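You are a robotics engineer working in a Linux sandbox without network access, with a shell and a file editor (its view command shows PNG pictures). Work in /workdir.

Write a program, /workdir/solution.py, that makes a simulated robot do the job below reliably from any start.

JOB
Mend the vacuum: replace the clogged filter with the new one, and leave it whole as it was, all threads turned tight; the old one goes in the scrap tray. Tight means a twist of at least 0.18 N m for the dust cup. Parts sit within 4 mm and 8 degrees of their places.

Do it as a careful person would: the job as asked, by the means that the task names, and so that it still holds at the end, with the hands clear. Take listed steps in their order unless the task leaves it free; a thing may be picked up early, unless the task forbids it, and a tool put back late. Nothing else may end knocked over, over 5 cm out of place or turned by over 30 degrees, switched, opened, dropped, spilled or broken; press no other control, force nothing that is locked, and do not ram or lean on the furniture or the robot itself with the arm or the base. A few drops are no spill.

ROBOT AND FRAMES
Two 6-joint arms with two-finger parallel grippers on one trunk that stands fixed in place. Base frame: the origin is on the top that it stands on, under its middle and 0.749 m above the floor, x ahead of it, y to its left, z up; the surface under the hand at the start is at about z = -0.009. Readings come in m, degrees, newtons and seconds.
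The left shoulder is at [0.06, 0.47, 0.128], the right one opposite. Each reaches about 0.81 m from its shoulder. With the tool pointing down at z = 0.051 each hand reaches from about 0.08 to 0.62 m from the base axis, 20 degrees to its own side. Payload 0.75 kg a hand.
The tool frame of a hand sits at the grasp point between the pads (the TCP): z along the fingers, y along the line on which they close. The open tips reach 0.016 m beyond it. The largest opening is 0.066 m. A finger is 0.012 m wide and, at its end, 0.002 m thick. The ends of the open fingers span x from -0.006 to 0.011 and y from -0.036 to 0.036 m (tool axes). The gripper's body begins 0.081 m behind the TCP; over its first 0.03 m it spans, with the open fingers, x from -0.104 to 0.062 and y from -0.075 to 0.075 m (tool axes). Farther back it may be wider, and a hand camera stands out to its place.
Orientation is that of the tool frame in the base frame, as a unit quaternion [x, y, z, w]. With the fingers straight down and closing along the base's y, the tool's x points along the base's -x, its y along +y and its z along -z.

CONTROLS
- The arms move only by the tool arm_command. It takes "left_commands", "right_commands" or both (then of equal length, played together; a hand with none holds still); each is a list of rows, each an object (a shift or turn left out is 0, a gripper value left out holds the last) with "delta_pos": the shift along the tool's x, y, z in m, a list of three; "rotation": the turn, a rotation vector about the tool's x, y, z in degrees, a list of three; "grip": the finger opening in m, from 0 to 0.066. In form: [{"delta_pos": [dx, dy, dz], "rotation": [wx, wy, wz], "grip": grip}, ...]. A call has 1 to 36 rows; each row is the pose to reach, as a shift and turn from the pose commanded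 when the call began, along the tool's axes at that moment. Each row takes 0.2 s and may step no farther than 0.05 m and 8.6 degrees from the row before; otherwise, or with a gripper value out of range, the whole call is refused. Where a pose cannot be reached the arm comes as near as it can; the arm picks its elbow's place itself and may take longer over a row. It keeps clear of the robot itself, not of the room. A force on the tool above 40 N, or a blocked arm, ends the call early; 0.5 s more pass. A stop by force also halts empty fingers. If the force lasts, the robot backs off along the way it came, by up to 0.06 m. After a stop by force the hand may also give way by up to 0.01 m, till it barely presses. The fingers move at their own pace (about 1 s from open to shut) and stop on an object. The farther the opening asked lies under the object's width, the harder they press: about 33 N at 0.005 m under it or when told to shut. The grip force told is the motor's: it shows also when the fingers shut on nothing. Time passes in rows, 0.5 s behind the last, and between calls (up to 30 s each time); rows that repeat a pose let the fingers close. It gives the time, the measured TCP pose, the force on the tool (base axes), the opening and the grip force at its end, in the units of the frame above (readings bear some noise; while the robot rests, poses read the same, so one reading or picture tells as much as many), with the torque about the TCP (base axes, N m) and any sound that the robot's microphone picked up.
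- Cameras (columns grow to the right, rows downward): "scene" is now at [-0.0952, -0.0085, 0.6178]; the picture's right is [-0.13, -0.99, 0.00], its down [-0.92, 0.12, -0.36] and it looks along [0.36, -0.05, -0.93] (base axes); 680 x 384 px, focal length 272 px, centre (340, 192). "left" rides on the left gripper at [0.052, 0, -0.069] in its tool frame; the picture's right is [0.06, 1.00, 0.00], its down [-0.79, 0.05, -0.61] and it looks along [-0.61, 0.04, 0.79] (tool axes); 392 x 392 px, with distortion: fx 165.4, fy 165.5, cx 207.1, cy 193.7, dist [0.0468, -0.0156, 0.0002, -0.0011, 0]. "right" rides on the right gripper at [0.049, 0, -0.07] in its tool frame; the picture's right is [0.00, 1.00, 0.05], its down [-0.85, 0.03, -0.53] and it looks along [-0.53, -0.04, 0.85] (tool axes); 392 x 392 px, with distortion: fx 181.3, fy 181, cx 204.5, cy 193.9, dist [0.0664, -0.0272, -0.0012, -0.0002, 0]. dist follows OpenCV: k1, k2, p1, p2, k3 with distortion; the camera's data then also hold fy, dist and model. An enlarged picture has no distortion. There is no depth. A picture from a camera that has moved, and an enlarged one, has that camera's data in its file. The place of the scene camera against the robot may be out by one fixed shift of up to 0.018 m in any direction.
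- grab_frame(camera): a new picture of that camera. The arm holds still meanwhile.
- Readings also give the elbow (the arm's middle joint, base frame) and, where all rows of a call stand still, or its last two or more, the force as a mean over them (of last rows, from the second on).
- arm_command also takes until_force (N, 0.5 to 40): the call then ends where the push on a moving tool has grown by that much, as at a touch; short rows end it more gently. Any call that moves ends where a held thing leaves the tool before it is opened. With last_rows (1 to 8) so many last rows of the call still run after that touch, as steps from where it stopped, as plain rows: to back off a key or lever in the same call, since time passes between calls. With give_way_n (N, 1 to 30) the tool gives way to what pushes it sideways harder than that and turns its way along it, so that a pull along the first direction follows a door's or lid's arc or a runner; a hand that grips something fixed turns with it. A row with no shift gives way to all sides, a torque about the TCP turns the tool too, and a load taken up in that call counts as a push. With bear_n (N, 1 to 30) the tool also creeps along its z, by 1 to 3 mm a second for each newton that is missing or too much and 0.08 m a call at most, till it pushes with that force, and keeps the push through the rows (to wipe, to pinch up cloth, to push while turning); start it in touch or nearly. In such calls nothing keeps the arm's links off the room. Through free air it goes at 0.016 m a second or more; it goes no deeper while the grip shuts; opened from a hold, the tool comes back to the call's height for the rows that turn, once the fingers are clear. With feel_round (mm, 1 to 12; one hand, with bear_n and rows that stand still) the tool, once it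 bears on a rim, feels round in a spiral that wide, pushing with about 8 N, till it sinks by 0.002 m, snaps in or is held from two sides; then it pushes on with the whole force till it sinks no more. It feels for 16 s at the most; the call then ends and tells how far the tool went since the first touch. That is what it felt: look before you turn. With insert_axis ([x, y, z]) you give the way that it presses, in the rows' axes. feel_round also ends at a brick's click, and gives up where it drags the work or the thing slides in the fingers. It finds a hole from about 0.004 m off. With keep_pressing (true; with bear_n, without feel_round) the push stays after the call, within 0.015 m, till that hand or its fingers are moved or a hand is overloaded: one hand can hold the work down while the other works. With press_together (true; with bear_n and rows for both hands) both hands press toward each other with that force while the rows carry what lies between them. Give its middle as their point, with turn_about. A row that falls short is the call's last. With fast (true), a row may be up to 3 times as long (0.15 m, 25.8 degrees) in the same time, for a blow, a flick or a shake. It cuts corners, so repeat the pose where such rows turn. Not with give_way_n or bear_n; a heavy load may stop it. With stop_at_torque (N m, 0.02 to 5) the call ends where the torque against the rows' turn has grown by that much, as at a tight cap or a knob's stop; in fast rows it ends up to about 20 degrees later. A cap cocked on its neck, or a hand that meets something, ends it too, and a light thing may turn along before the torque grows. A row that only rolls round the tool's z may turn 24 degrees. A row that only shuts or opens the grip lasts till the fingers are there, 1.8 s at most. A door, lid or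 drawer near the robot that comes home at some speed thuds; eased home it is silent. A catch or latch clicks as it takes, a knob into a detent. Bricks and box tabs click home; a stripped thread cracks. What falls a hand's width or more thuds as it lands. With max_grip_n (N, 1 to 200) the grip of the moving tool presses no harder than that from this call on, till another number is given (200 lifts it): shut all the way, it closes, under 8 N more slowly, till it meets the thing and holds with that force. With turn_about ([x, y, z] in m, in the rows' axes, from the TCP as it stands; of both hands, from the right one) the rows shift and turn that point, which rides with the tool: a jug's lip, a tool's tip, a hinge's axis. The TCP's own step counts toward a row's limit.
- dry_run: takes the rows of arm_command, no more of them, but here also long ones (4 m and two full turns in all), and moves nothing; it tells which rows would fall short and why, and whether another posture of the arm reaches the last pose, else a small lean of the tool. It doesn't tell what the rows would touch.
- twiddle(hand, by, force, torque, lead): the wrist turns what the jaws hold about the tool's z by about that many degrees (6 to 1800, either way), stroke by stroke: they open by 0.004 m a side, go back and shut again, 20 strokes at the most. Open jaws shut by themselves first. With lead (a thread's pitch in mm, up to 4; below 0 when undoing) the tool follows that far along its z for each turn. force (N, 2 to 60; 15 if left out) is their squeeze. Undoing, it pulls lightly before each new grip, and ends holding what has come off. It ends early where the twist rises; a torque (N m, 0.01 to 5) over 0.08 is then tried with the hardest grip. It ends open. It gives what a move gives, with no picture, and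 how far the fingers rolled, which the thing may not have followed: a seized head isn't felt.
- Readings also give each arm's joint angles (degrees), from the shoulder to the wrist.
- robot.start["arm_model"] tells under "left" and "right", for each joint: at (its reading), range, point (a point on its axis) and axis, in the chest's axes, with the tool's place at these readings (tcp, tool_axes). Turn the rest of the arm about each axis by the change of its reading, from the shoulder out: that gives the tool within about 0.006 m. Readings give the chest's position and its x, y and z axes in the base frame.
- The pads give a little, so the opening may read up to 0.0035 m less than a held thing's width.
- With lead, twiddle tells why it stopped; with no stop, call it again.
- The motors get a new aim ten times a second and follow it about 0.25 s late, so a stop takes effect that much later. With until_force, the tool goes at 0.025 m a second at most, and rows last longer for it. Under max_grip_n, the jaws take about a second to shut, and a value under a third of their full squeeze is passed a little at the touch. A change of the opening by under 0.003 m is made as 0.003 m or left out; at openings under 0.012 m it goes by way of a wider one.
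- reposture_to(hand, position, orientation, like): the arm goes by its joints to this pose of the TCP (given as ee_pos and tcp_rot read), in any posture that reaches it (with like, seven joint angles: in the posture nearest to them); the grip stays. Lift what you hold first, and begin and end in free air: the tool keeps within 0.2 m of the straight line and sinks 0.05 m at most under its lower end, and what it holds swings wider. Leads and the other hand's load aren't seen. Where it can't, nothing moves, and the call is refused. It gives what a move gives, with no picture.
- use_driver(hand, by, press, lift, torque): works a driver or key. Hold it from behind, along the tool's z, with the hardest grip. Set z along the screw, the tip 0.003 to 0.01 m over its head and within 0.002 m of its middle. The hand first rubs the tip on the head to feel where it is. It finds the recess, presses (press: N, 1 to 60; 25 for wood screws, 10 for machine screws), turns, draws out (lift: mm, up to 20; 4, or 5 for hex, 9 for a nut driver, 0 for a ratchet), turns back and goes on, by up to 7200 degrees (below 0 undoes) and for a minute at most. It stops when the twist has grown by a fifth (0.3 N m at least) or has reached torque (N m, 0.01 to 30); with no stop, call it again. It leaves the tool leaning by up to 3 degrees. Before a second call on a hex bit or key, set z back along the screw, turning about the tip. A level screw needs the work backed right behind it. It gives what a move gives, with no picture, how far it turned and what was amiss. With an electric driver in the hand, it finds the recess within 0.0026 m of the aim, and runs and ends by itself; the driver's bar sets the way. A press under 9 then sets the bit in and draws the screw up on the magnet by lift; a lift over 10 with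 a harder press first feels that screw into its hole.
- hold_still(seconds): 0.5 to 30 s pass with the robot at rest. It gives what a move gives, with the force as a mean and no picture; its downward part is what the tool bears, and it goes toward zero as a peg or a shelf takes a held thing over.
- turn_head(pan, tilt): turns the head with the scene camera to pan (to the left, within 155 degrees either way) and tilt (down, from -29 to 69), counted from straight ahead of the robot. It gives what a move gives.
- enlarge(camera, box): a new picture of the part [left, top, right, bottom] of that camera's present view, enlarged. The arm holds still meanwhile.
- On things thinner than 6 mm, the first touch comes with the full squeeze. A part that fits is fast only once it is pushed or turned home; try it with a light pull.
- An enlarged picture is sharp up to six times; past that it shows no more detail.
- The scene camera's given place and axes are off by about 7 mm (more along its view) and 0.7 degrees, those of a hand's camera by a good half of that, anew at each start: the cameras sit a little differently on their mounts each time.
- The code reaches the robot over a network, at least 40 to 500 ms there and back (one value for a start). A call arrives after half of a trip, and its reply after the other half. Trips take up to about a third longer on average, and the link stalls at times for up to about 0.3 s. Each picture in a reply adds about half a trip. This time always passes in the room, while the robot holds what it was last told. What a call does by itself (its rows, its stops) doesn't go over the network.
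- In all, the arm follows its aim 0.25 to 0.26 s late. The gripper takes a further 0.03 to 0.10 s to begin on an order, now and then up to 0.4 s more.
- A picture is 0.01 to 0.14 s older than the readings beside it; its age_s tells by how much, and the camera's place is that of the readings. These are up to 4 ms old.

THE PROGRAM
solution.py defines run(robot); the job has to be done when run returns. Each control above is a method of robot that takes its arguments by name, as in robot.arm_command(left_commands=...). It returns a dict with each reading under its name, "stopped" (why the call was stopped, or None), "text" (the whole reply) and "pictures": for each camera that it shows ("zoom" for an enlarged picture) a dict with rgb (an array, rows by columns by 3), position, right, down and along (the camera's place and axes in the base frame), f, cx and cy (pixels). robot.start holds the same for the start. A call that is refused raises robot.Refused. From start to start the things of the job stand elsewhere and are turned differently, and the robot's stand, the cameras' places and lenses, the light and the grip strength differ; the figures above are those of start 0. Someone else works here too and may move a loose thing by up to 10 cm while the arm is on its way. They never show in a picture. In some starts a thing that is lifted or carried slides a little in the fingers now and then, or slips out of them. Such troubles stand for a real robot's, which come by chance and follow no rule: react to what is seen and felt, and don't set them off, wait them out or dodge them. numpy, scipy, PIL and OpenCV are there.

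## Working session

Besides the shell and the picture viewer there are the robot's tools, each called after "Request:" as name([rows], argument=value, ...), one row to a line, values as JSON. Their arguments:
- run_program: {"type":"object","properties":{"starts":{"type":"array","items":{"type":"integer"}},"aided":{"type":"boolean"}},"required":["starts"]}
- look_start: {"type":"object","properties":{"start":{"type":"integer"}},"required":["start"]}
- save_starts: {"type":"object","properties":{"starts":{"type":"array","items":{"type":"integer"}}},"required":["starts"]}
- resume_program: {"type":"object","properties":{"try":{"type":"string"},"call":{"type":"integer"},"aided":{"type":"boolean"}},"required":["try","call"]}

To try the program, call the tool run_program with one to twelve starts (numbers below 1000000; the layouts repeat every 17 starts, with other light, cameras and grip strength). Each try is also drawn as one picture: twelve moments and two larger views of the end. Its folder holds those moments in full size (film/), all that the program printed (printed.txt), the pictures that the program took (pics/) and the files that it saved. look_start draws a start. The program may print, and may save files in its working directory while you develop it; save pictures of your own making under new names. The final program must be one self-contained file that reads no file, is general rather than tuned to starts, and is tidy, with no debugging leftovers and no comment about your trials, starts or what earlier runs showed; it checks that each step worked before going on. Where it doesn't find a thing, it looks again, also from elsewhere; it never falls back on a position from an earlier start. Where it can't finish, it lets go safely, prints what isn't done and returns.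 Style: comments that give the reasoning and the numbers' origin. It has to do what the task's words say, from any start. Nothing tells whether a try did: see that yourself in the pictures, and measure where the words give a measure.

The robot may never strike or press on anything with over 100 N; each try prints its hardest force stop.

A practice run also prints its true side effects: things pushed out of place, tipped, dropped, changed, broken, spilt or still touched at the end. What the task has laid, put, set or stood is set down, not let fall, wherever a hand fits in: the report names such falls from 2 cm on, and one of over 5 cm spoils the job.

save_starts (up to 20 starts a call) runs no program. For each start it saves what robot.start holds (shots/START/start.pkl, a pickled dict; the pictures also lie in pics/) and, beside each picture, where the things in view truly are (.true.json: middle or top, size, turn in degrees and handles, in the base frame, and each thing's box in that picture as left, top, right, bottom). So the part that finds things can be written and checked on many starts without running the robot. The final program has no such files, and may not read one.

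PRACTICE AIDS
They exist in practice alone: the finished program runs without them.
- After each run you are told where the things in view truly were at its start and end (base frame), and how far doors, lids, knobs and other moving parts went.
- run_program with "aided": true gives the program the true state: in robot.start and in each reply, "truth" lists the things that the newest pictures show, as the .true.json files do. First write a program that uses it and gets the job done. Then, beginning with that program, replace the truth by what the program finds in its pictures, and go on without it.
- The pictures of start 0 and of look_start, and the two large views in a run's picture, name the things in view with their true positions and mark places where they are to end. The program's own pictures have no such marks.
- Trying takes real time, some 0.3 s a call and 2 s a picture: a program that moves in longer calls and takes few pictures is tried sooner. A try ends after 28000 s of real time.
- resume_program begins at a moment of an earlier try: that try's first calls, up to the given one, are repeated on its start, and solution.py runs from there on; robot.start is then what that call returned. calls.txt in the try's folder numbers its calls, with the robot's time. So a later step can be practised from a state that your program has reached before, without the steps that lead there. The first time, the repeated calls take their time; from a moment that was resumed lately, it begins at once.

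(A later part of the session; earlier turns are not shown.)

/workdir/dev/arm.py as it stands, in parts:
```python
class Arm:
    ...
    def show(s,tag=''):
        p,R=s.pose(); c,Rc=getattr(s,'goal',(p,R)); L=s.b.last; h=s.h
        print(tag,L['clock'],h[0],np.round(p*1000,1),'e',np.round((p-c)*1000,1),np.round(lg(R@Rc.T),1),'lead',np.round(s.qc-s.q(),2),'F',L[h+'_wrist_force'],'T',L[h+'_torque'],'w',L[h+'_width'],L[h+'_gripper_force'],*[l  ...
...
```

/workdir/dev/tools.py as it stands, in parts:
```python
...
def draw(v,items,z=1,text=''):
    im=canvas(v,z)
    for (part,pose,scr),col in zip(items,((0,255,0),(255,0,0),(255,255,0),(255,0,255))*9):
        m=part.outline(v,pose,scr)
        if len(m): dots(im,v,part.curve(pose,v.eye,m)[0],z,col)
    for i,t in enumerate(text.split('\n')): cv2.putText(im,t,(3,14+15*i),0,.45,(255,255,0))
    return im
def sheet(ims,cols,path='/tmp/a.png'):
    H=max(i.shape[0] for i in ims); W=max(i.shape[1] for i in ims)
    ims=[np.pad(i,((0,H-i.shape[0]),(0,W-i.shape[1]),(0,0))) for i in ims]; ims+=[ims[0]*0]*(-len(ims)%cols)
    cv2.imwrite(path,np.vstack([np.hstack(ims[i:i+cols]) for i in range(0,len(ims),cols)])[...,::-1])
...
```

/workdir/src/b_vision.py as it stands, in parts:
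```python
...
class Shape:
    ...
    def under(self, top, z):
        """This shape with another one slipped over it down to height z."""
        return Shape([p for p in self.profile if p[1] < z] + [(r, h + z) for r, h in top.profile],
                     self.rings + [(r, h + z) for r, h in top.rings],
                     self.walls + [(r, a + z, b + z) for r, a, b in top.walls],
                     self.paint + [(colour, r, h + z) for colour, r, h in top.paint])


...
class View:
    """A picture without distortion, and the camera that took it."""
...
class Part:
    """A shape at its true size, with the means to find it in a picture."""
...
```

View /tmp/a.png

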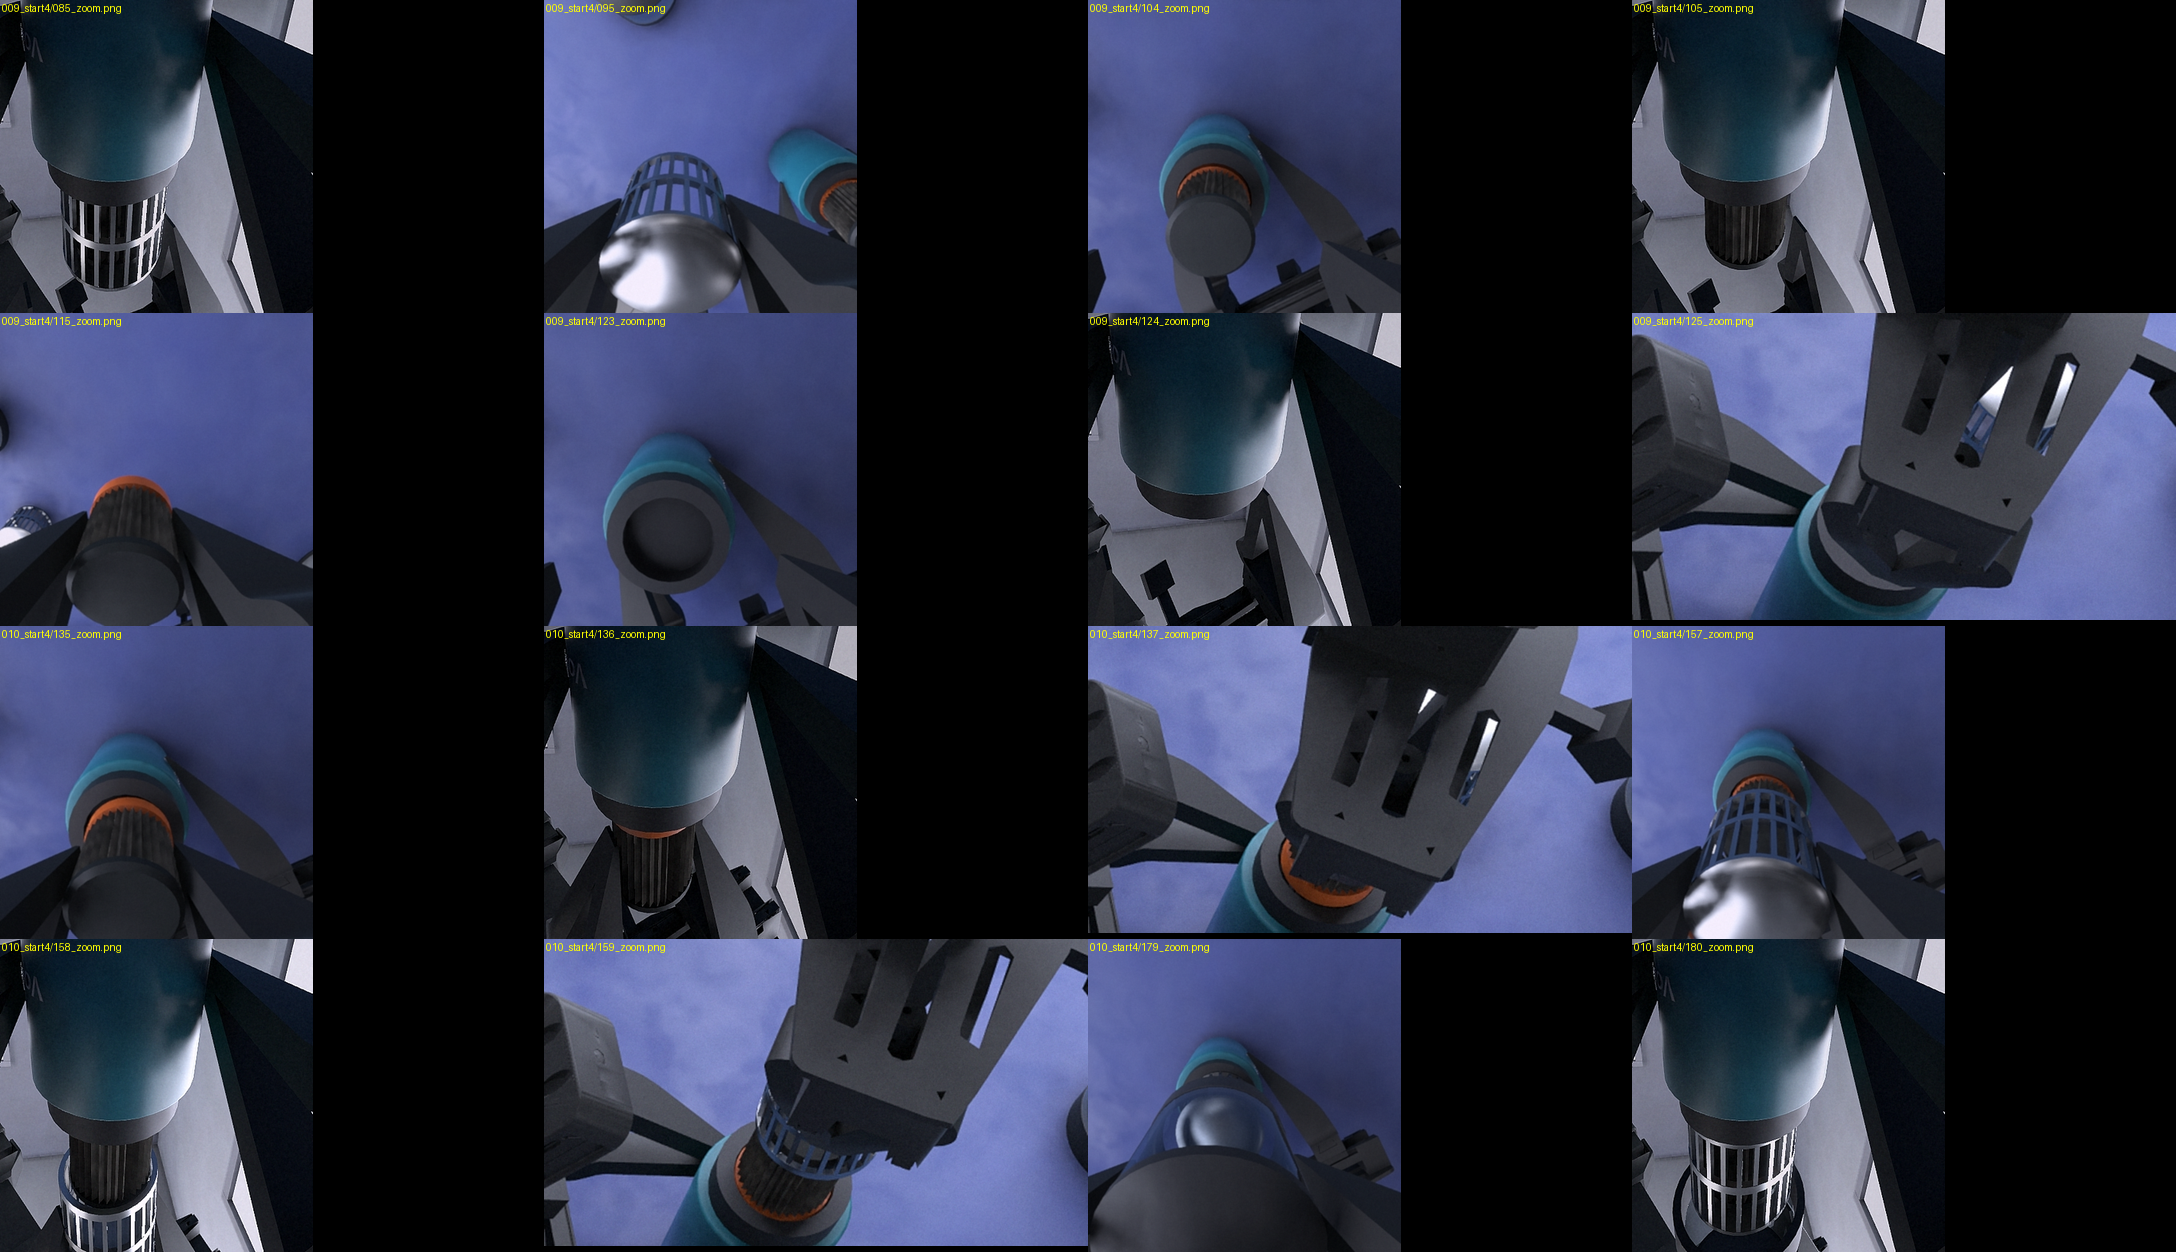

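Request:
run_program(starts=[4,0,7], aided=true)

```text
start 4: the program ran to its end; ended at 388 s after 162 calls; force stops 0; side effects: kv body is still touched; picture: runs/013_start4/film.png
truly, at the start (base frame, m): vacuum body middle [0.232, -0.108, 0.047], turned -89.0 degrees; new filter middle [0.371, 0.039, 0.023], turned 118.0 degrees; steel filter cage middle [0.232, -0.108, 0.118], turned -89.0 degrees; dust cup middle [0.232, -0.108, 0.137], turned -11.0 degrees; clogged filter middle [0.232, -0.108, 0.111], turned -89.0 degrees; scrap tray inside top [0.301, 0.373, 0.003], turned -76.0 degrees; vacuum leaflet middle [0.524, 0.115, 0.129], turned -80.0 degrees; scrap tray middle [0.301, 0.373, 0.013], turned -76.0 degrees
truly, at the end (base frame, m): vacuum body middle [0.23, -0.109, 0.047], turned -89.0 degrees; new filter middle [0.396, -0.144, 0.023], turned 104.0 degrees; steel filter cage middle [0.099, -0.199, 0.022], turned -113.0 degrees; dust cup middle [0.24, -0.238, 0.053], turned 69.0 degrees; clogged filter middle [0.231, -0.108, 0.111], turned -89.0 degrees; scrap tray inside top [0.301, 0.373, 0.003], turned -76.0 degrees; vacuum leaflet middle [0.524, 0.115, 0.129], turned -80.0 degrees
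[162 387s] :
  File "solution.py", line 1564, in run
    try: _run(_Spy(robot))
         ~~~~^^^^^^^^^^^^^
  File "solution.py", line 1501, in run
    Job(robot).run()
    ~~~~~~~~~~~~~~^^
  File "solution.py", line 1493, in run
    self.remove(part)
    ~~~~~~~~~~~^^^^^^
  File "solution.py", line 1364, in remove
    self.clasp(worker, part, self.on_body(part.seat_mm), self.work_frame(), [(self.vacuum, self.vacuum.pose)])
    ~~~~~~~~~~^^^^^^^^^^^^^^^^^^^^^^^^^^^^^^^^^^^^^^^^^^^^^^^^^^^^^^^^^^^^^^^^^^^^^^^^^^^^^^^^^^^^^^^^^^^^^^^^
  File "solution.py", line 1225, in clasp
    raise Missing(f"the {part.name} is not between the fingers")
<run_path>.Missing: the clogged filter is not between the fingers

start 0: the program ran to its end; ended at 187 s after 92 calls; force stops 0; side effects: kv body is still touched; picture: runs/013_start0/film.png
truly, at the start (base frame, m): vacuum body middle [0.078, 0.271, 0.038], turned 139.0 degrees; new filter middle [0.064, 0.133, 0.015], turned -154.0 degrees; steel filter cage middle [0.078, 0.271, 0.108], turned 139.0 degrees; dust cup middle [0.078, 0.271, 0.127], turned -139.0 degrees; clogged filter middle [0.078, 0.271, 0.101], turned 139.0 degrees; scrap tray inside top [0.081, -0.281, -0.005], turned 94.0 degrees; scrap tray middle [0.081, -0.281, 0.005], turned 94.0 degrees
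truly, at the end (base frame, m): vacuum body middle [0.152, 0.103, 0.038], turned 140.0 degrees; new filter middle [0.025, 0.156, 0.015], turned 139.0 degrees; steel filter cage middle [0.152, 0.103, 0.108], turned 140.0 degrees; dust cup middle [0.152, 0.103, 0.127], turned -138.0 degrees; clogged filter middle [0.152, 0.103, 0.101], turned 140.0 degrees; scrap tray inside top [0.081, -0.281, -0.005], turned 94.0 degrees; scrap tray middle [0.081, -0.281, 0.005], turned 94.0 degrees; vacuum leaflet middle [-0.205, -0.107, 0.122], turned 108.0 degrees
[92 187s] ent call last):
  File "solution.py", line 1564, in run
    try: _run(_Spy(robot))
         ~~~~^^^^^^^^^^^^^
  File "solution.py", line 1501, in run
    Job(robot).run()
    ~~~~~~~~~~~~~~^^
  File "solution.py", line 1493, in run
    self.remove(part)
    ~~~~~~~~~~~^^^^^^
  File "solution.py", line 1363, in remove
    self.inspect()
    ~~~~~~~~~~~~^^
  File "solution.py", line 1354, in inspect
    view = self.hover(self.worker, self.vacuum, self.work_frame())
  File "solution.py", line 1211, in hover
    view = arm.sight(part, reach, tilt)
  File "solution.py", line 727, in sight
    raise Missing(f"the {part.name} is not where it was")
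<run_path>.Missing: the vacuum is not where it was

start 7: the program ran to its end; ended at 151 s after 72 calls; force stops 0; side effects: kv body is still touched; picture: runs/013_start7/film.png
truly, at the start (base frame, m): vacuum body middle [0.056, -0.216, 0.045], turned -33.0 degrees; new filter middle [0.238, -0.402, 0.022], turned 95.0 degrees; steel filter cage middle [0.056, -0.216, 0.115], turned -33.0 degrees; dust cup middle [0.056, -0.216, 0.133], turned -33.0 degrees; clogged filter middle [0.056, -0.216, 0.108], turned -33.0 degrees; scrap tray inside top [0.221, 0.177, 0.002], turned -128.0 degrees; vacuum leaflet middle [0.439, -0.233, 0.123], turned -100.0 degrees; scrap tray middle [0.221, 0.177, 0.012], turned -128.0 degrees
truly, at the end (base frame, m): vacuum body middle [0.165, -0.108, 0.045], turned -32.0 degrees; new filter middle [0.238, -0.402, 0.022], turned 95.0 degrees; steel filter cage middle [0.164, -0.109, 0.115], turned -33.0 degrees; dust cup middle [0.165, -0.108, 0.133], turned -32.0 degrees; clogged filter middle [0.165, -0.109, 0.108], turned -33.0 degrees; scrap tray inside top [0.221, 0.177, 0.002], turned -128.0 degrees; vacuum leaflet middle [0.439, -0.233, 0.123], turned -100.0 degrees; scrap tray middle [0.221, 0.177, 0.012], turned -128.0 degrees
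[72 151s] ent call last):
  File "solution.py", line 1564, in run
    try: _run(_Spy(robot))
         ~~~~^^^^^^^^^^^^^
  File "solution.py", line 1501, in run
    Job(robot).run()
    ~~~~~~~~~~~~~~^^
  File "solution.py", line 1493, in run
    self.remove(part)
    ~~~~~~~~~~~^^^^^^
  File "solution.py", line 1363, in remove
    self.inspect()
    ~~~~~~~~~~~~^^
  File "solution.py", line 1354, in inspect
    view = self.hover(self.worker, self.vacuum, self.work_frame())
  File "solution.py", line 1211, in hover
    view = arm.sight(part, reach, tilt)
  File "solution.py", line 727, in sight
    raise Missing(f"the {part.name} is not where it was")
<run_path>.Missing: the vacuum is not where it was
```

```bash
cd /workdir && cat >> dev/tools.py <<'EOF'
def log(run): return pickle.load(open(glob.glob('/workdir/runs/%s/log.pkl'%run)[0],'rb'))
class Fingers:
    hides=Arm.hides
    def __init__(s,w): s.w=w
    def reading(s,n): return s.w
def mkpart(d):
    h=round(d['height']); n=d['name']
    sh=(VACUUM if h>170 else BODY if h<100 else BODY.under(CAGE,92) if h>132 else BODY.under(FILTER,84)) if n=='vacuum' else CUP if 'cup' in n else CAGE if 'cage' in n else BODY if 'body' in n else FILTER
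    p=Part(n,sh,d['grasp']); p.scale=d['scale']; return p
def unpack(e):
    return View(e['pic'],e['eye'],e['axes']),mkpart(e['part']),[(mkpart(s),Pose(*p)) if isinstance(s,dict) else (Fingers(s),p) for s,p in e['screens']]
EOF
cat > dev/show.py <<'EOF'
# show.py run:n,n,... [run:n..]  [-z zoom] [-c cols]
exec(open('/workdir/dev/tools.py').read())
import sys
a=sys.argv[1:]; z=1; cols=4; ims=[]
while a:
    x=a.pop(0)
    if x=='-z': z=float(a.pop(0)); continue
    if x=='-c': cols=int(a.pop(0)); continue
    run,ns=x.split(':'); L=log(run)
    for n in map(int,ns.split(',')):
        es=[e for e in L if e['kind']=='fit' and e['n']==n]; items=[]; txt='%s:%d'%(run,n)
        for e in es:
            v,p,scr=unpack(e); items.append((p,Pose(*(e['fit'][0] if e['fit'] else e['ref'])),scr)); txt+='\n%s %s'%(p.name,'%.2f'%e['fit'][1] if e['fit'] else 'NONE')
        if not es:
            e=[e for e in L if e['kind']=='view' and e['n']==n][0]; v=View(e['pic'],e['eye'],e['axes'])
        ims.append(draw(v,items,z,txt))
sheet(ims,min(cols,len(ims)))
EOF
cut -c1-230 runs/013_start4/trace.txt | sed -n '1,130p'
```

```text
1 1s look_round {body [ 232 -108   47] t0 y-89.0} {new filter [371  39  23] t0 y118.0} {cage [ 232 -108  118] t0 y-89.0} {dust cup [ 232 -108  137] t0 y-11.0} {clogged filter [ 232 -108  111] t0 y-89.0} {leaflet [524 115 129] t0 y
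2 1s look_round>survey>overview
3 4s look_round>relax>reposture l [329.3 132.  273.2] F[ 2 -2  2] T-0.04 w66.1 g0
4 11s look_round>rest>travel l [299.8 470.3 328.7] F[ -7  -1 -11] T0.05 w66.1 g0
5 12s look_round>calibrate>grip l [299.9 470.6 329.2] F[-7  0 -9] T0.0 w29.9 g0
6 12s look_round>calibrate>look
7 12s look_round>calibrate>look
8 16s look_round>calibrate>grip l [299.9 470.6 329.2] F[-1 -1 -2] T-0.04 w66.1 g0
9 16s look_round>calibrate>look
10 16s look_round>calibrate>look
11 18s look_round>relax>reposture r [ 318.5 -156.6  273.4] F[ 1  0 -1] T0.02 w66.1 g0
12 25s look_round>rest>travel r [ 299.8 -470.5  328. ] F[ -7   1 -10] T-0.06 w66.1 g0
13 26s look_round>calibrate>grip r [ 299.8 -470.5  328. ] F[-7  0 -7] T-0.03 w29.9 g0
14 26s look_round>calibrate>look
15 28s look_round>calibrate>grip r [ 299.8 -470.5  328. ] F[-6  0 -8] T0.01 w66.1 g0
16 28s look_round>calibrate>look
17 28s look_round>survey>overview
18 28s look_round>find_tray>overview
19 28s look_round>find>look>enlarged
      fit vacuum: q0.85 foot [ 218.9 -107.8   25.9] d [-18.1   6.2  31.9] ax [ 0.1 -0.3] 0.4s
20 28s look_round>find>tiles>enlarged
21 28s look_round>find>tiles>enlarged
22 28s look_round>find>tiles>enlarged
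23 28s look_round>find>tiles>enlarged
24 28s look_round>find>find>look>enlarged
      fit new filter: q0.83 foot [388.6  36.3 -25.1] d [ 13.6   0.3 -19.1] ax [ 0.7 -0.2] 0.2s
25 45s set_up>stage>take>hover>travel r [389.1 -48.8 110.8] F[ -8 -12   1] T-0.01 w66.1 g0
26 48s set_up>stage>take>hover>travel r [375.2  34.3  84.3] F[ -7 -13   0] T-0.02 w66.1 g0
27 48s set_up>stage>take>hover>sight>look
      fit new filter: q0.80 foot [371.9  44.1  -5.5] d [-2.9  9.1  0.5] ax [ 0.4 -0.1] 3.0s
28 53s set_up>stage>take>hover>go r [372.2  44.   73.9] F[ -8 -14   0] T0.01 w66.1 g0
29 53s set_up>stage>take>hover>sight>look
      fit new filter: q0.77 foot [371.7  43.5  -4.9] d [-0.7 -0.5  0.6] ax [ 0.4 -0.5] 0.1s
30 55s set_up>stage>take>clasp>settle>go r [372.3  43.2  71.3] F[ 9 14 -1] T0.0 w66.1 g0
31 57s set_up>stage>take>clasp>go r [372.4  42.3  28.5] F[3 4 5] T0.01 w66.1 g0
32 57s set_up>stage>take>clasp>look
33 57s set_up>stage>take>clasp>look
      fit new filter: q0.75 foot [371.8  42.5  -3.1] d [-0.5 -0.4  1.8] ax [-0.3 -0.1] 0.0s
34 60s set_up>stage>take>clasp>settle>go r [371.7  42.4  25.9] F[ 9 14 -3] T0.0 w66.1 g0
35 62s set_up>stage>take>clasp>settle>go r [370.   42.   24.7] F[ 8 14 -4] T-0.01 w66.1 g0
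36 63s set_up>stage>take>clasp>settle>go r [371.1  41.4  26.1] F[ 3  4 -5] T-0.01 w66.1 g0
37 64s set_up>stage>take>clasp>settle>go r [371.4  42.   28.6] F[ 8 12 -6] T0.04 w66.1 g0
38 66s set_up>stage>take>clasp>settle>go r [371.9  42.3  30.3] F[ 4  6 -6] T0.0 w66.1 g0
39 68s set_up>stage>take>clasp>grip r [371.8  42.4  30.4] F[-1  0 -2] T0.0 w31.0 g33
40 70s set_up>stage>take>shift>go r [370.8  41.7  47.9] F[-1  0 -8] T-0.01 w31.0 g33 {new filter [370  38  41] t1 y118.0}
41 70s set_up>stage>put>sight_load>look
      fit new filter: q0.74 foot [371.1  41.5  14.2] d [ 0.5 -0.2 -0.2] ax [ 0.  -0.1] 0.1s
42 75s set_up>stage>put>travel r [ 400.1 -139.7   51. ] F[10 11 -3] T0.1 w31.0 g33 {new filter [ 399 -143   44] t0 y104.0}
43 75s set_up>stage>put>sight_load>look
44 75s set_up>stage>put>sight_load>look
      fit new filter: q0.78 foot [ 400.5 -140.1   17.3] d [ 0.1 -0.4 -0.3] ax [-0.2 -0.5] 0.1s
45 78s set_up>stage>put>go r [ 398.3 -141.8   33.8] F[ 0 -2  5] T-0.01 w31.0 g33 {new filter [ 397 -145   26] t1 y104.0}
46 79s set_up>stage>put>press_down>go r [ 397.4 -142.1   31.1] F[ 1 -2  6] T-0.03 w31.0 g33 {new filter [ 396 -145   24] t1 y104.0}
47 80s set_up>stage>put>press_down r [ 397.7 -141.3   30.9] F[ 1 -1  9] T-0.01 w31.0 g33
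48 83s set_up>stage>put>release>grip r [ 397.7 -140.8   30.9] F[0 1 1] T0.07 w49.9 g0
49 85s set_up>stage>put>release>go r [ 396.3 -140.2   83.4] F[ 1  0 -8] T-0.03 w49.9 g0
50 87s set_up>stage>put>release>grip r [ 396.3 -140.2   83.8] F[ 1  0 -8] T0.01 w65.8 g0
51 87s set_up>stage>put>sight>look
      fit new filter: q0.80 foot [ 398.1 -141.4   -5.2] d [ 0.5  0.3 -2.8] ax [0.1 0.2] 0.1s
52 95s remove>hold_body>rest>travel r [ 299.6 -470.1  327.8] F[ -8   2 -10] T0.01 w65.8 g0
53 101s remove>hold_body>travel l [129.1 239.5 328.4] F[-2  8 -8] T-0.05 w66.1 g0
54 104s remove>hold_body>reposture l [208.5 -27.9 170.3] F[-1 -2  6] T0.04 w66.1 g0
55 106s remove>hold_body>go l [210.7 -26.8 109.7] F[ 2 -1  3] T-0.08 w66.1 g0
56 106s remove>hold_body>sight>look
      fit vacuum: q0.73 foot [ 229.3 -113.1   -1.6] d [-5.7 -0.1  4.4] ax [-2.7 -0.4] 8.6s
57 118s remove>hold_body>settle>go l [200.  -26.7  63.8] F[ 2 -3  6] T-0.05 w66.1 g0
58 118s remove>hold_body>sight>look
59 118s remove>hold_body>sight>look
      fit vacuum: q0.80 foot [ 223.6 -112.9   -1.5] d [-0.5  1.   0.2] ax [ 0.3 -0.8] 0.4s
60 123s remove>hold_body>settle>go l [212.  -70.8  64.5] F[-3 12  4] T-0.02 w66.1 g0
61 123s remove>hold_body>sight>look
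62 123s remove>hold_body>sight>look
      fit vacuum: q0.62 foot [ 224.5 -111.1   -3.4] d [ 0.5  2.7 -3.2] ax [0.2 0.1] 0.1s
63 126s remove>hold_body>settle>go l [ 221.8 -103.9   60.9] F[-4 11  3] T0.0 w66.1 g0
64 128s remove>hold_body>settle>go l [ 223.2 -105.5   62.2] F[-4 10  6] T0.02 w66.1 g0
65 129s remove>hold_body>settle>go l [ 224.2 -111.2   61. ] F[-2 13  4] T-0.04 w66.1 g0
66 131s remove>hold_body>settle>go l [ 224.3 -111.    59.9] F[ 1 -6 -7] T0.03 w66.1 g0
67 132s remove>hold_body>settle>go l [ 224.3 -110.5   59.1] F[  5 -13  -8] T-0.05 w66.1 g0
68 134s remove>hold_body>settle>go l [ 224.3 -110.3   59.8] F[ 1 -1 -8] T-0.03 w66.1 g0
69 136s remove>hold_body>settle>go l [ 224.4 -110.3   60.2] F[ 0  2 -8] T-0.05 w66.1 g0
70 137s remove>hold_body>grip l [ 224.9 -110.3   60.5] F[ 1  0 -2] T-0.08 w52.2 g32
71 139s remove>hold_body>shift>go l [ 225.2 -110.5   60.6] F[-1  7  5] T-0.06 w52.2 g32
72 147s remove>inspect>hover>travel r [ 225.4 -110.9  230.6] F[ -6 -13  -7] T0.0 w65.8 g0
73 147s remove>inspect>hover>sight>look
74 147s remove>inspect>hover>sight>look
      fit vacuum: q0.74 foot [ 237.9 -109.1   -2.9] d [13.2  1.8  0.5] ax [-1.5  0.2] 23.5s
75 173s remove>inspect>hover>go r [ 230.4 -107.6  221.2] F[1 2 6] T0.0 w65.8 g0
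76 173s remove>inspect>hover>sight>look
77 173s remove>inspect>hover>sight>look
      fit vacuum: q0.71 foot [ 231.9 -107.7   -3.1] d [0.1 0.5 0.1] ax [-0. -0.] 0.5s
78 176s remove>clasp>settle>go r [ 229.9 -108.8  224.6] F[ 6 14  5] T-0.04 w65.8 g0
79 177s remove>clasp>settle>go r [ 232.8 -108.1  220.1] F[-5 -9 -4] T-0.06 w65.8 g0
80 181s remove>clasp>go r [ 231.8 -108.1  135.9] F[2 1 6] T0.04 w65.8 g0
81 181s remove>clasp>look
82 181s remove>clasp>look
      fit dust cup: q0.64 foot [ 231.8 -108.4   81.2] d [ 0.  -0.5  0.1] ax [-0.  0.] 0.1s
83 183s remove>clasp>settle>go r [ 231.6 -108.3  131.8] F[2 1 6] T-0.02 w65.8 g0
84 185s remove>clasp>grip r [ 231.5 -108.7  131.2] F[4 3 9] T0.01 w53.4 g33
85 188s remove>unscrew>regrip>grip r [ 231.5 -108.7  131.2] F[-1 -4 -2] T-0.01 w66.1 g0
86 192s remove>unscrew>regrip>settle>go r [ 230.4 -108.3  128.8] F[-4 -9 -1] T0.07 w66.1 g0
87 193s remove>unscrew>regrip>settle>go r [ 231.1 -108.   134.7] F[ 3  6 -3] T0.02 w66.1 g0
88 194s remove>unscrew>regrip>settle>go r [ 231.5 -108.5  131. ] F[ -7 -12  -3] T-0.04 w66.1 g0
89 196s remove>unscrew>regrip>grip r [ 231.5 -108.4  131. ] F[0 0 3] T-0.07 w53.1 g33
90 202s remove>unscrew>go r [ 231.2 -108.8  132.2] F[ 6 16 -3] T-0.06 w53.1 g32
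91 204s remove>unscrew>regrip>grip r [ 231.8 -108.9  135.5] F[ 5 11  0] T-0.01 w66.1 g0
92 209s remove>unscrew>regrip>settle>go r [ 231.  -109.1  130.1] F[-2 -2  3] T0.07 w66.1 g0
93 211s remove>unscrew>regrip>settle>go r [ 231.5 -107.8  131.6] F[ -5 -11  -4] T0.02 w66.1 g0
94 212s remove>unscrew>regrip>settle>go r [ 232.1 -108.3  134.2] F[ 6 14  2] T0.01 w66.1 g0
95 214s remove>unscrew>regrip>settle>go r [ 232.  -107.9  132.1] F[-1 -2  2] T-0.03 w66.1 g0
96 215s remove>unscrew>regrip>settle>go r [ 231.2 -109.4  131.3] F[ 3  6 -1] T0.0 w66.1 g0
97 217s remove>unscrew>regrip>grip r [ 230.7 -109.4  131.3] F[ 6 12  2] T0.02 w51.6 g34
98 223s remove>unscrew>go r [ 232.3 -109.4  132.8] F[ -2  -3 -11] T-0.09 w51.6 g33 {dust cup [ 231 -110  140] t1 y-152.0} {clogged filter [ 230 -110  112] t1 y-89.0}
99 224s remove>unscrew>regrip>grip r [ 233.7 -108.4  134.5] F[ 0 -1 -8] T0.02 w65.5 g0
100 230s remove>unscrew>regrip>settle>go r [ 230.5 -109.3  132.1] F[2 6 5] T0.03 w65.5 g0
101 232s remove>unscrew>regrip>settle>go r [ 231.2 -109.   131.4] F[ -5 -12  -4] T-0.02 w65.5 g0
102 233s remove>unscrew>regrip>settle>go r [ 232.1 -108.2  133.9] F[ 0  0 -8] T0.02 w65.5 g0
103 234s remove>unscrew>regrip>settle>go r [ 232.5 -108.5  134.9] F[ 6 13  1] T0.07 w65.5 g0
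104 236s remove>unscrew>regrip>settle>go r [ 231.3 -108.1  133.2] F[1 1 4] T0.02 w65.5 g0
105 238s remove>unscrew>regrip>grip r [ 231.3 -108.3  132.7] F[1 4 7] T-0.06 w53.1 g34
106 244s remove>unscrew>go r [ 230.4 -108.6  133.6] F[-1  4  2] T-0.09 w53.1 g33
107 245s remove>unscrew>regrip>grip r [ 231.7 -108.8  133.6] F[ 1  4 -1] T-0.03 w66.1 g0
108 251s remove>unscrew>regrip>settle>go r [ 231.7 -109.   133.8] F[-3 -4 -4] T0.05 w66.1 g0
109 252s remove>unscrew>regrip>grip r [ 231.2 -108.6  133.6] F[0 0 0] T-0.02 w53.1 g33
110 258s remove>unscrew>go r [ 231.  -108.6  134. ] F[-5 -6  0] T-0.07 w53.1 g33
111 260s remove>unscrew>regrip>grip r [ 231.6 -108.9  134. ] F[-3 -6 -3] T-0.02 w66.1 g0
112 265s remove>unscrew>regrip>settle>go r [ 231.9 -108.5  135.7] F[ -4 -10  -2] T-0.01 w66.1 g0
113 267s remove>unscrew>regrip>grip r [ 231.5 -107.9  135.8] F[ 0 -2  2] T0.02 w51.6 g33
114 273s remove>unscrew>go r [ 230.7 -108.4  135.9] F[2 6 2] T-0.07 w51.6 g33
115 275s remove>unscrew>shift>go r [ 231.4 -108.8  140. ] F[ 0  1 -8] T-0.01 w51.6 g33 {dust cup [ 231 -110  145] t1 y179.0}
116 277s remove>shift>go r [ 231.4 -108.8  151.3] F[-1  1 -7] T0.0 w51.6 g33 {dust cup [ 231 -110  156] t1 y179.0}
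```

```bash
cd /workdir && cut -c1-200 runs/013_start4/trace.txt | sed -n '131,200p' | grep -v 'look$'; tail -n 4 runs/013_start0/trace.txt | head -1; grep -n "fit vacuum" runs/013_start0/trace.txt runs/013_start7/trace.txt; python3 dev/show.py 013_start4:27,33,41,56,59,62,74,82,162 013_start0:92 013_start7:72
```

```text
117 280s remove>go r [ 231.7 -108.6  212.8] F[-3 -4 -8] T-0.04 w51.6 g33 {dust cup [ 232 -110  218] t1 y179.0}
      fit dust cup: q0.69 foot [ 233.4 -108.8  162.2] d [ 1.9 -0.9 -0.6] ax [ 0.1 -0.2] 0.2s
120 290s remove>put>travel r [ 241.3 -239.6   69. ] F[0 0 6] T0.01 w51.6 g33 {dust cup [ 240 -240   73] t0 y68.0}
      fit dust cup: q0.73 foot [ 241.  -240.2   17.4] d [-0.1 -0.3 -0.4] ax [-0.1 -0.2] 0.2s
123 293s remove>put>go r [ 240.4 -239.2   57.6] F[2 0 6] T-0.05 w51.6 g33 {dust cup [ 239 -239   62] t0 y68.0}
124 295s remove>put>press_down>go r [ 240.6 -238.9   55.2] F[2 1 6] T-0.02 w51.6 g32 {dust cup [ 240 -239   60] t0 y68.0}
125 296s remove>put>press_down r [ 240.1 -238.7   52.6] F[1 0 5] T-0.07 w51.6 g33 {dust cup [ 239 -239   57] t0 y69.0}
126 297s remove>put>press_down r [ 240.  -238.5   50.4] F[2 1 6] T-0.05 w51.6 g33 {dust cup [ 239 -238   55] t0 y69.0}
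127 298s remove>put>press_down r [ 240.5 -238.2   48.4] F[ 0 -1  7] T-0.03 w51.6 g32 {dust cup [ 240 -238   53] t0 y69.0}
128 299s remove>put>press_down r [ 240.5 -238.2   48.3] F[ 0  0 17] T-0.1 w51.6 g33
129 301s remove>put>release>grip r [ 240.5 -238.1   48.3] F[-1 -2 -1] T-0.02 w65.5 g0
130 305s remove>put>release>go r [ 240.5 -238.   139.9] F[ 2  1 -8] T-0.01 w65.5 g0
      fit dust cup: q0.76 foot [ 241.5 -238.4   -3.6] d [ 1.1  0.1 -0.7] ax [-0.7 -0.1] 0.4s
133 310s remove>inspect>hover>travel r [ 231.8 -107.3  180.9] F[ -4 -12  -6] T-0.06 w65.5 g0
      fit vacuum: q0.79 foot [ 228.8 -109.8   -4.3] d [-3.  -1.9 -1.2] ax [0.7 0.5] 11.0s
135 323s remove>clasp>settle>go r [ 231.2 -107.4  180.2] F[-5 -7 -3] T0.02 w65.5 g0
136 326s remove>clasp>go r [ 231.5 -108.8  124.3] F[1 1 6] T0.02 w65.5 g0
      fit cage: q0.97 foot [ 231.3 -107.9   92.2] d [ 0.2  0.3 -0.3] ax [0. 0.] 0.0s
138 328s remove>clasp>settle>go r [ 231.4 -109.   120.1] F[2 1 6] T0.01 w65.5 g0
139 330s remove>clasp>settle>go r [ 231.3 -108.7  118.8] F[ -5 -12  -2] T-0.03 w65.5 g0
140 331s remove>clasp>settle>go r [ 230.8 -107.3  123. ] F[ 0  4 -6] T0.0 w65.5 g0
141 333s remove>clasp>settle>go r [ 230.9 -107.9  122.4] F[3 7 3] T-0.02 w65.5 g0
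142 335s remove>clasp>grip r [ 230.9 -107.9  122.3] F[2 4 4] T0.0 w38.0 g33
143 337s remove>shift>go r [ 231.3 -107.5  133.3] F[-1  1 -7] T0.04 w38.0 g33 {cage [ 231 -109  129] t0 y-89.0}
144 340s remove>go r [ 231.3 -107.8  186.8] F[ 1  1 -7] T0.0 w38.0 g33 {cage [ 231 -109  182] t0 y-89.0}
      fit cage: q0.90 foot [ 231.4 -107.9  156.6] d [-0.3 -0.  -0.1] ax [0.2 0. ] 0.1s
146 348s remove>put>travel r [ 100.2 -199.5   46.8] F[0 2 7] T-0.02 w38.0 g33 {cage [  99 -200   42] t0 y-114.0}
      fit cage: q0.86 foot [ 100.6 -199.8   16.8] d [ 0.3 -0.2 -0.2] ax [-0.1 -0.3] 0.1s
149 351s remove>put>go r [ 100.  -199.5   34.2] F[0 2 6] T-0.04 w38.0 g32 {cage [  99 -200   30] t0 y-114.0}
150 352s remove>put>press_down>go r [ 100.1 -198.9   32.1] F[0 1 6] T-0.01 w38.0 g33 {cage [  99 -199   28] t0 y-114.0}
151 354s remove>put>press_down r [ 100.1 -199.    29.8] F[0 2 6] T-0.04 w38.0 g33 {cage [  99 -199   25] t0 y-114.0}
152 355s remove>put>press_down r [ 100.3 -198.7   27. ] F[1 1 6] T0.0 w38.0 g33 {cage [  99 -199   23] t0 y-114.0}
153 356s remove>put>press_down r [ 100.2 -198.4   26.1] F[ 1  0 13] T-0.02 w38.0 g32
154 358s remove>put>release>grip r [ 100.2 -198.4   26.1] F[-1  2  0] T0.04 w56.8 g0
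155 360s remove>put>release>go r [ 100.5 -198.1   78.4] F[ 1  1 -9] T-0.01 w56.8 g0
156 363s remove>put>release>grip r [ 100.6 -197.4   78.8] F[0 3 2] T0.0 w65.8 g0
      fit cage: q0.67 foot [ 101.2 -196.6   -7.5] d [ 0.7  1.7 -3.7] ax [ 0.2 -0.8] 0.1s
158 369s remove>inspect>hover>travel r [ 231.8 -109.1  174.5] F[-3 -5  0] T-0.08 w65.8 g0
      fit vacuum: q0.66 foot [ 231.3 -110.2   -2.5] d [ 0.2 -2.   1.8] ax [0.1 0.4] 14.5s
160 387s remove>clasp>go r [ 232.5 -108.   121.2] F[2 3 6] T0.01 w65.8 g0
      fit clogged filter: NONE 0.0s
## :
  File "solution.py", line 1564, in run
    try: _run(_Spy(robot))
         ~~~~^^^^^^^^^^^^^
  File "solution.py", line 1501, in run
    Job(robot).run()
    ~~~~~~~~~~~~~~^^
  File "solution.py", line 1493, in run
    self.remove(part)
    ~~~~~~~~~~~^^^^^^
  File "solution.py", line 1364, in remove
    self.clasp(worker, part, self.on_body(part.seat_mm), self.work_frame(), [(self.vacuum, self.vacuum.pose)])
    ~~~~~~~~~~^^^^^^^^^^^^^^^^^^^^^^^^^^^^^^^^^^^^^^^^^^^^^^^^^^^^^^^^^^^^^^^^^^^^^^^^^^^^^^^^^^^^^^^^^^^^^^^^
  File "solution.py", line 1225, in clasp
  File "solution.py", line 727, in sight
runs/013_start0/trace.txt:18:      fit vacuum: q0.80 foot [ 74.6 262.6  14.7] d [-0.4 -4.4 20.7] ax [ 0.  -0.3] 0.4s
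runs/013_start0/trace.txt:27:      fit vacuum: q0.74 foot [102.2 286.9 -10.6] d [21.9 15.3 -4.6] ax [-2.5 -2.5] 21.6s
runs/013_start0/trace.txt:30:      fit vacuum: q0.70 foot [ 92.8 275.8 -10.8] d [ 1.  -0.5  1. ] ax [-0.2  0.2] 0.4s
runs/013_start0/trace.txt:34:      fit vacuum: q0.63 foot [ 91.  276.5 -10.8] d [-1.  0. -0.] ax [0.1 0. ] 0.1s
runs/013_start0/trace.txt:41:      fit vacuum: q0.65 foot [ 90.4 275.5  11.1] d [ 0.  -0.8  1. ] ax [0.4 0.7] 0.3s
runs/013_start0/trace.txt:45:      fit vacuum: q0.65 foot [165.5 107.9   4.2] d [ 0.3  0.2 -0.3] ax [-0.  -0.7] 0.3s
runs/013_start0/trace.txt:52:      fit vacuum: q0.66 foot [164.7 108.2 -10.9] d [-0.1  1.8 -0.6] ax [ 0.1 -0.2] 0.5s
runs/013_start0/trace.txt:91:      fit vacuum: q0.74 foot [148.4  99.7 -20.4] d [-16.8  -7.8  -9.5] ax [-1.2  3. ] 9.5s
runs/013_start0/trace.txt:94:      fit vacuum: q0.76 foot [144.5 107.8 -14.8] d [-1.5  1.8  1.3] ax [ 0.4 -0.5] 0.4s
runs/013_start0/trace.txt:97:      fit vacuum: q0.74 foot [147.  105.1 -16.1] d [ 2.1 -2.2 -0.7] ax [-0.   0.3] 0.1s
runs/013_start0/trace.txt:108:      fit vacuum: q0.69 foot [165.5  94.2 -46. ] d [ 18.5 -11.2 -30.1] ax [-0.4  6.5] 22.6s
runs/013_start0/trace.txt:111:      fit vacuum: NONE 0.4s
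runs/013_start7/trace.txt:17:      fit vacuum: q0.85 foot [  52.8 -207.1   19.4] d [ 1.8  5.9 25.4] ax [-0.7  0.4] 0.6s
runs/013_start7/trace.txt:26:      fit vacuum: q0.78 foot [  52.7 -213.3   -2.9] d [-6.3  2.8  3.1] ax [ 0.4 -0.5] 20.0s
runs/013_start7/trace.txt:30:      fit vacuum: q0.82 foot [  54.3 -215.    -2.8] d [-0.1  0.3  0.2] ax [ 0.1 -0. ] 0.4s
runs/013_start7/trace.txt:35:      fit vacuum: q0.76 foot [  54.2 -214.1   -2.6] d [-0.4  1.   0.2] ax [-0.1 -0. ] 0.1s
runs/013_start7/trace.txt:43:      fit vacuum: q0.75 foot [  55. -215.   17.] d [-0.  -0.6  0.2] ax [ 0.2 -0. ] 0.3s
runs/013_start7/trace.txt:46:      fit vacuum: q0.75 foot [ 167.2 -107.    12.9] d [ 0.5 -0.1 -0.2] ax [-0.2  0.6] 0.3s
runs/013_start7/trace.txt:54:      fit vacuum: q0.82 foot [ 162.1 -107.1   -2.9] d [ 0.3 -1.5 -0.1] ax [0.2 0. ] 0.6s
runs/013_start7/trace.txt:61:      fit vacuum: q0.73 foot [ 178.6 -102.9   -9.7] d [15.8  4.1 -6.9] ax [-2. -2.] 10.0s
runs/013_start7/trace.txt:64:      fit vacuum: q0.79 foot [ 173.5 -103.5   -8.6] d [-0.8  3.5 -0.8] ax [ 0.2 -0.7] 0.3s
runs/013_start7/trace.txt:69:      fit vacuum: q0.78 foot [ 173.2 -105.2   -7.7] d [-0.5 -0.8 -0.2] ax [0.2 0.2] 0.1s
runs/013_start7/trace.txt:81:      fit vacuum: q0.69 foot [159.5 -92.4 -39.7] d [-13.9  12.5 -31.8] ax [ 2.2 -7.1] 21.7s
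runs/013_start7/trace.txt:85:      fit vacuum: NONE 0.5s
```

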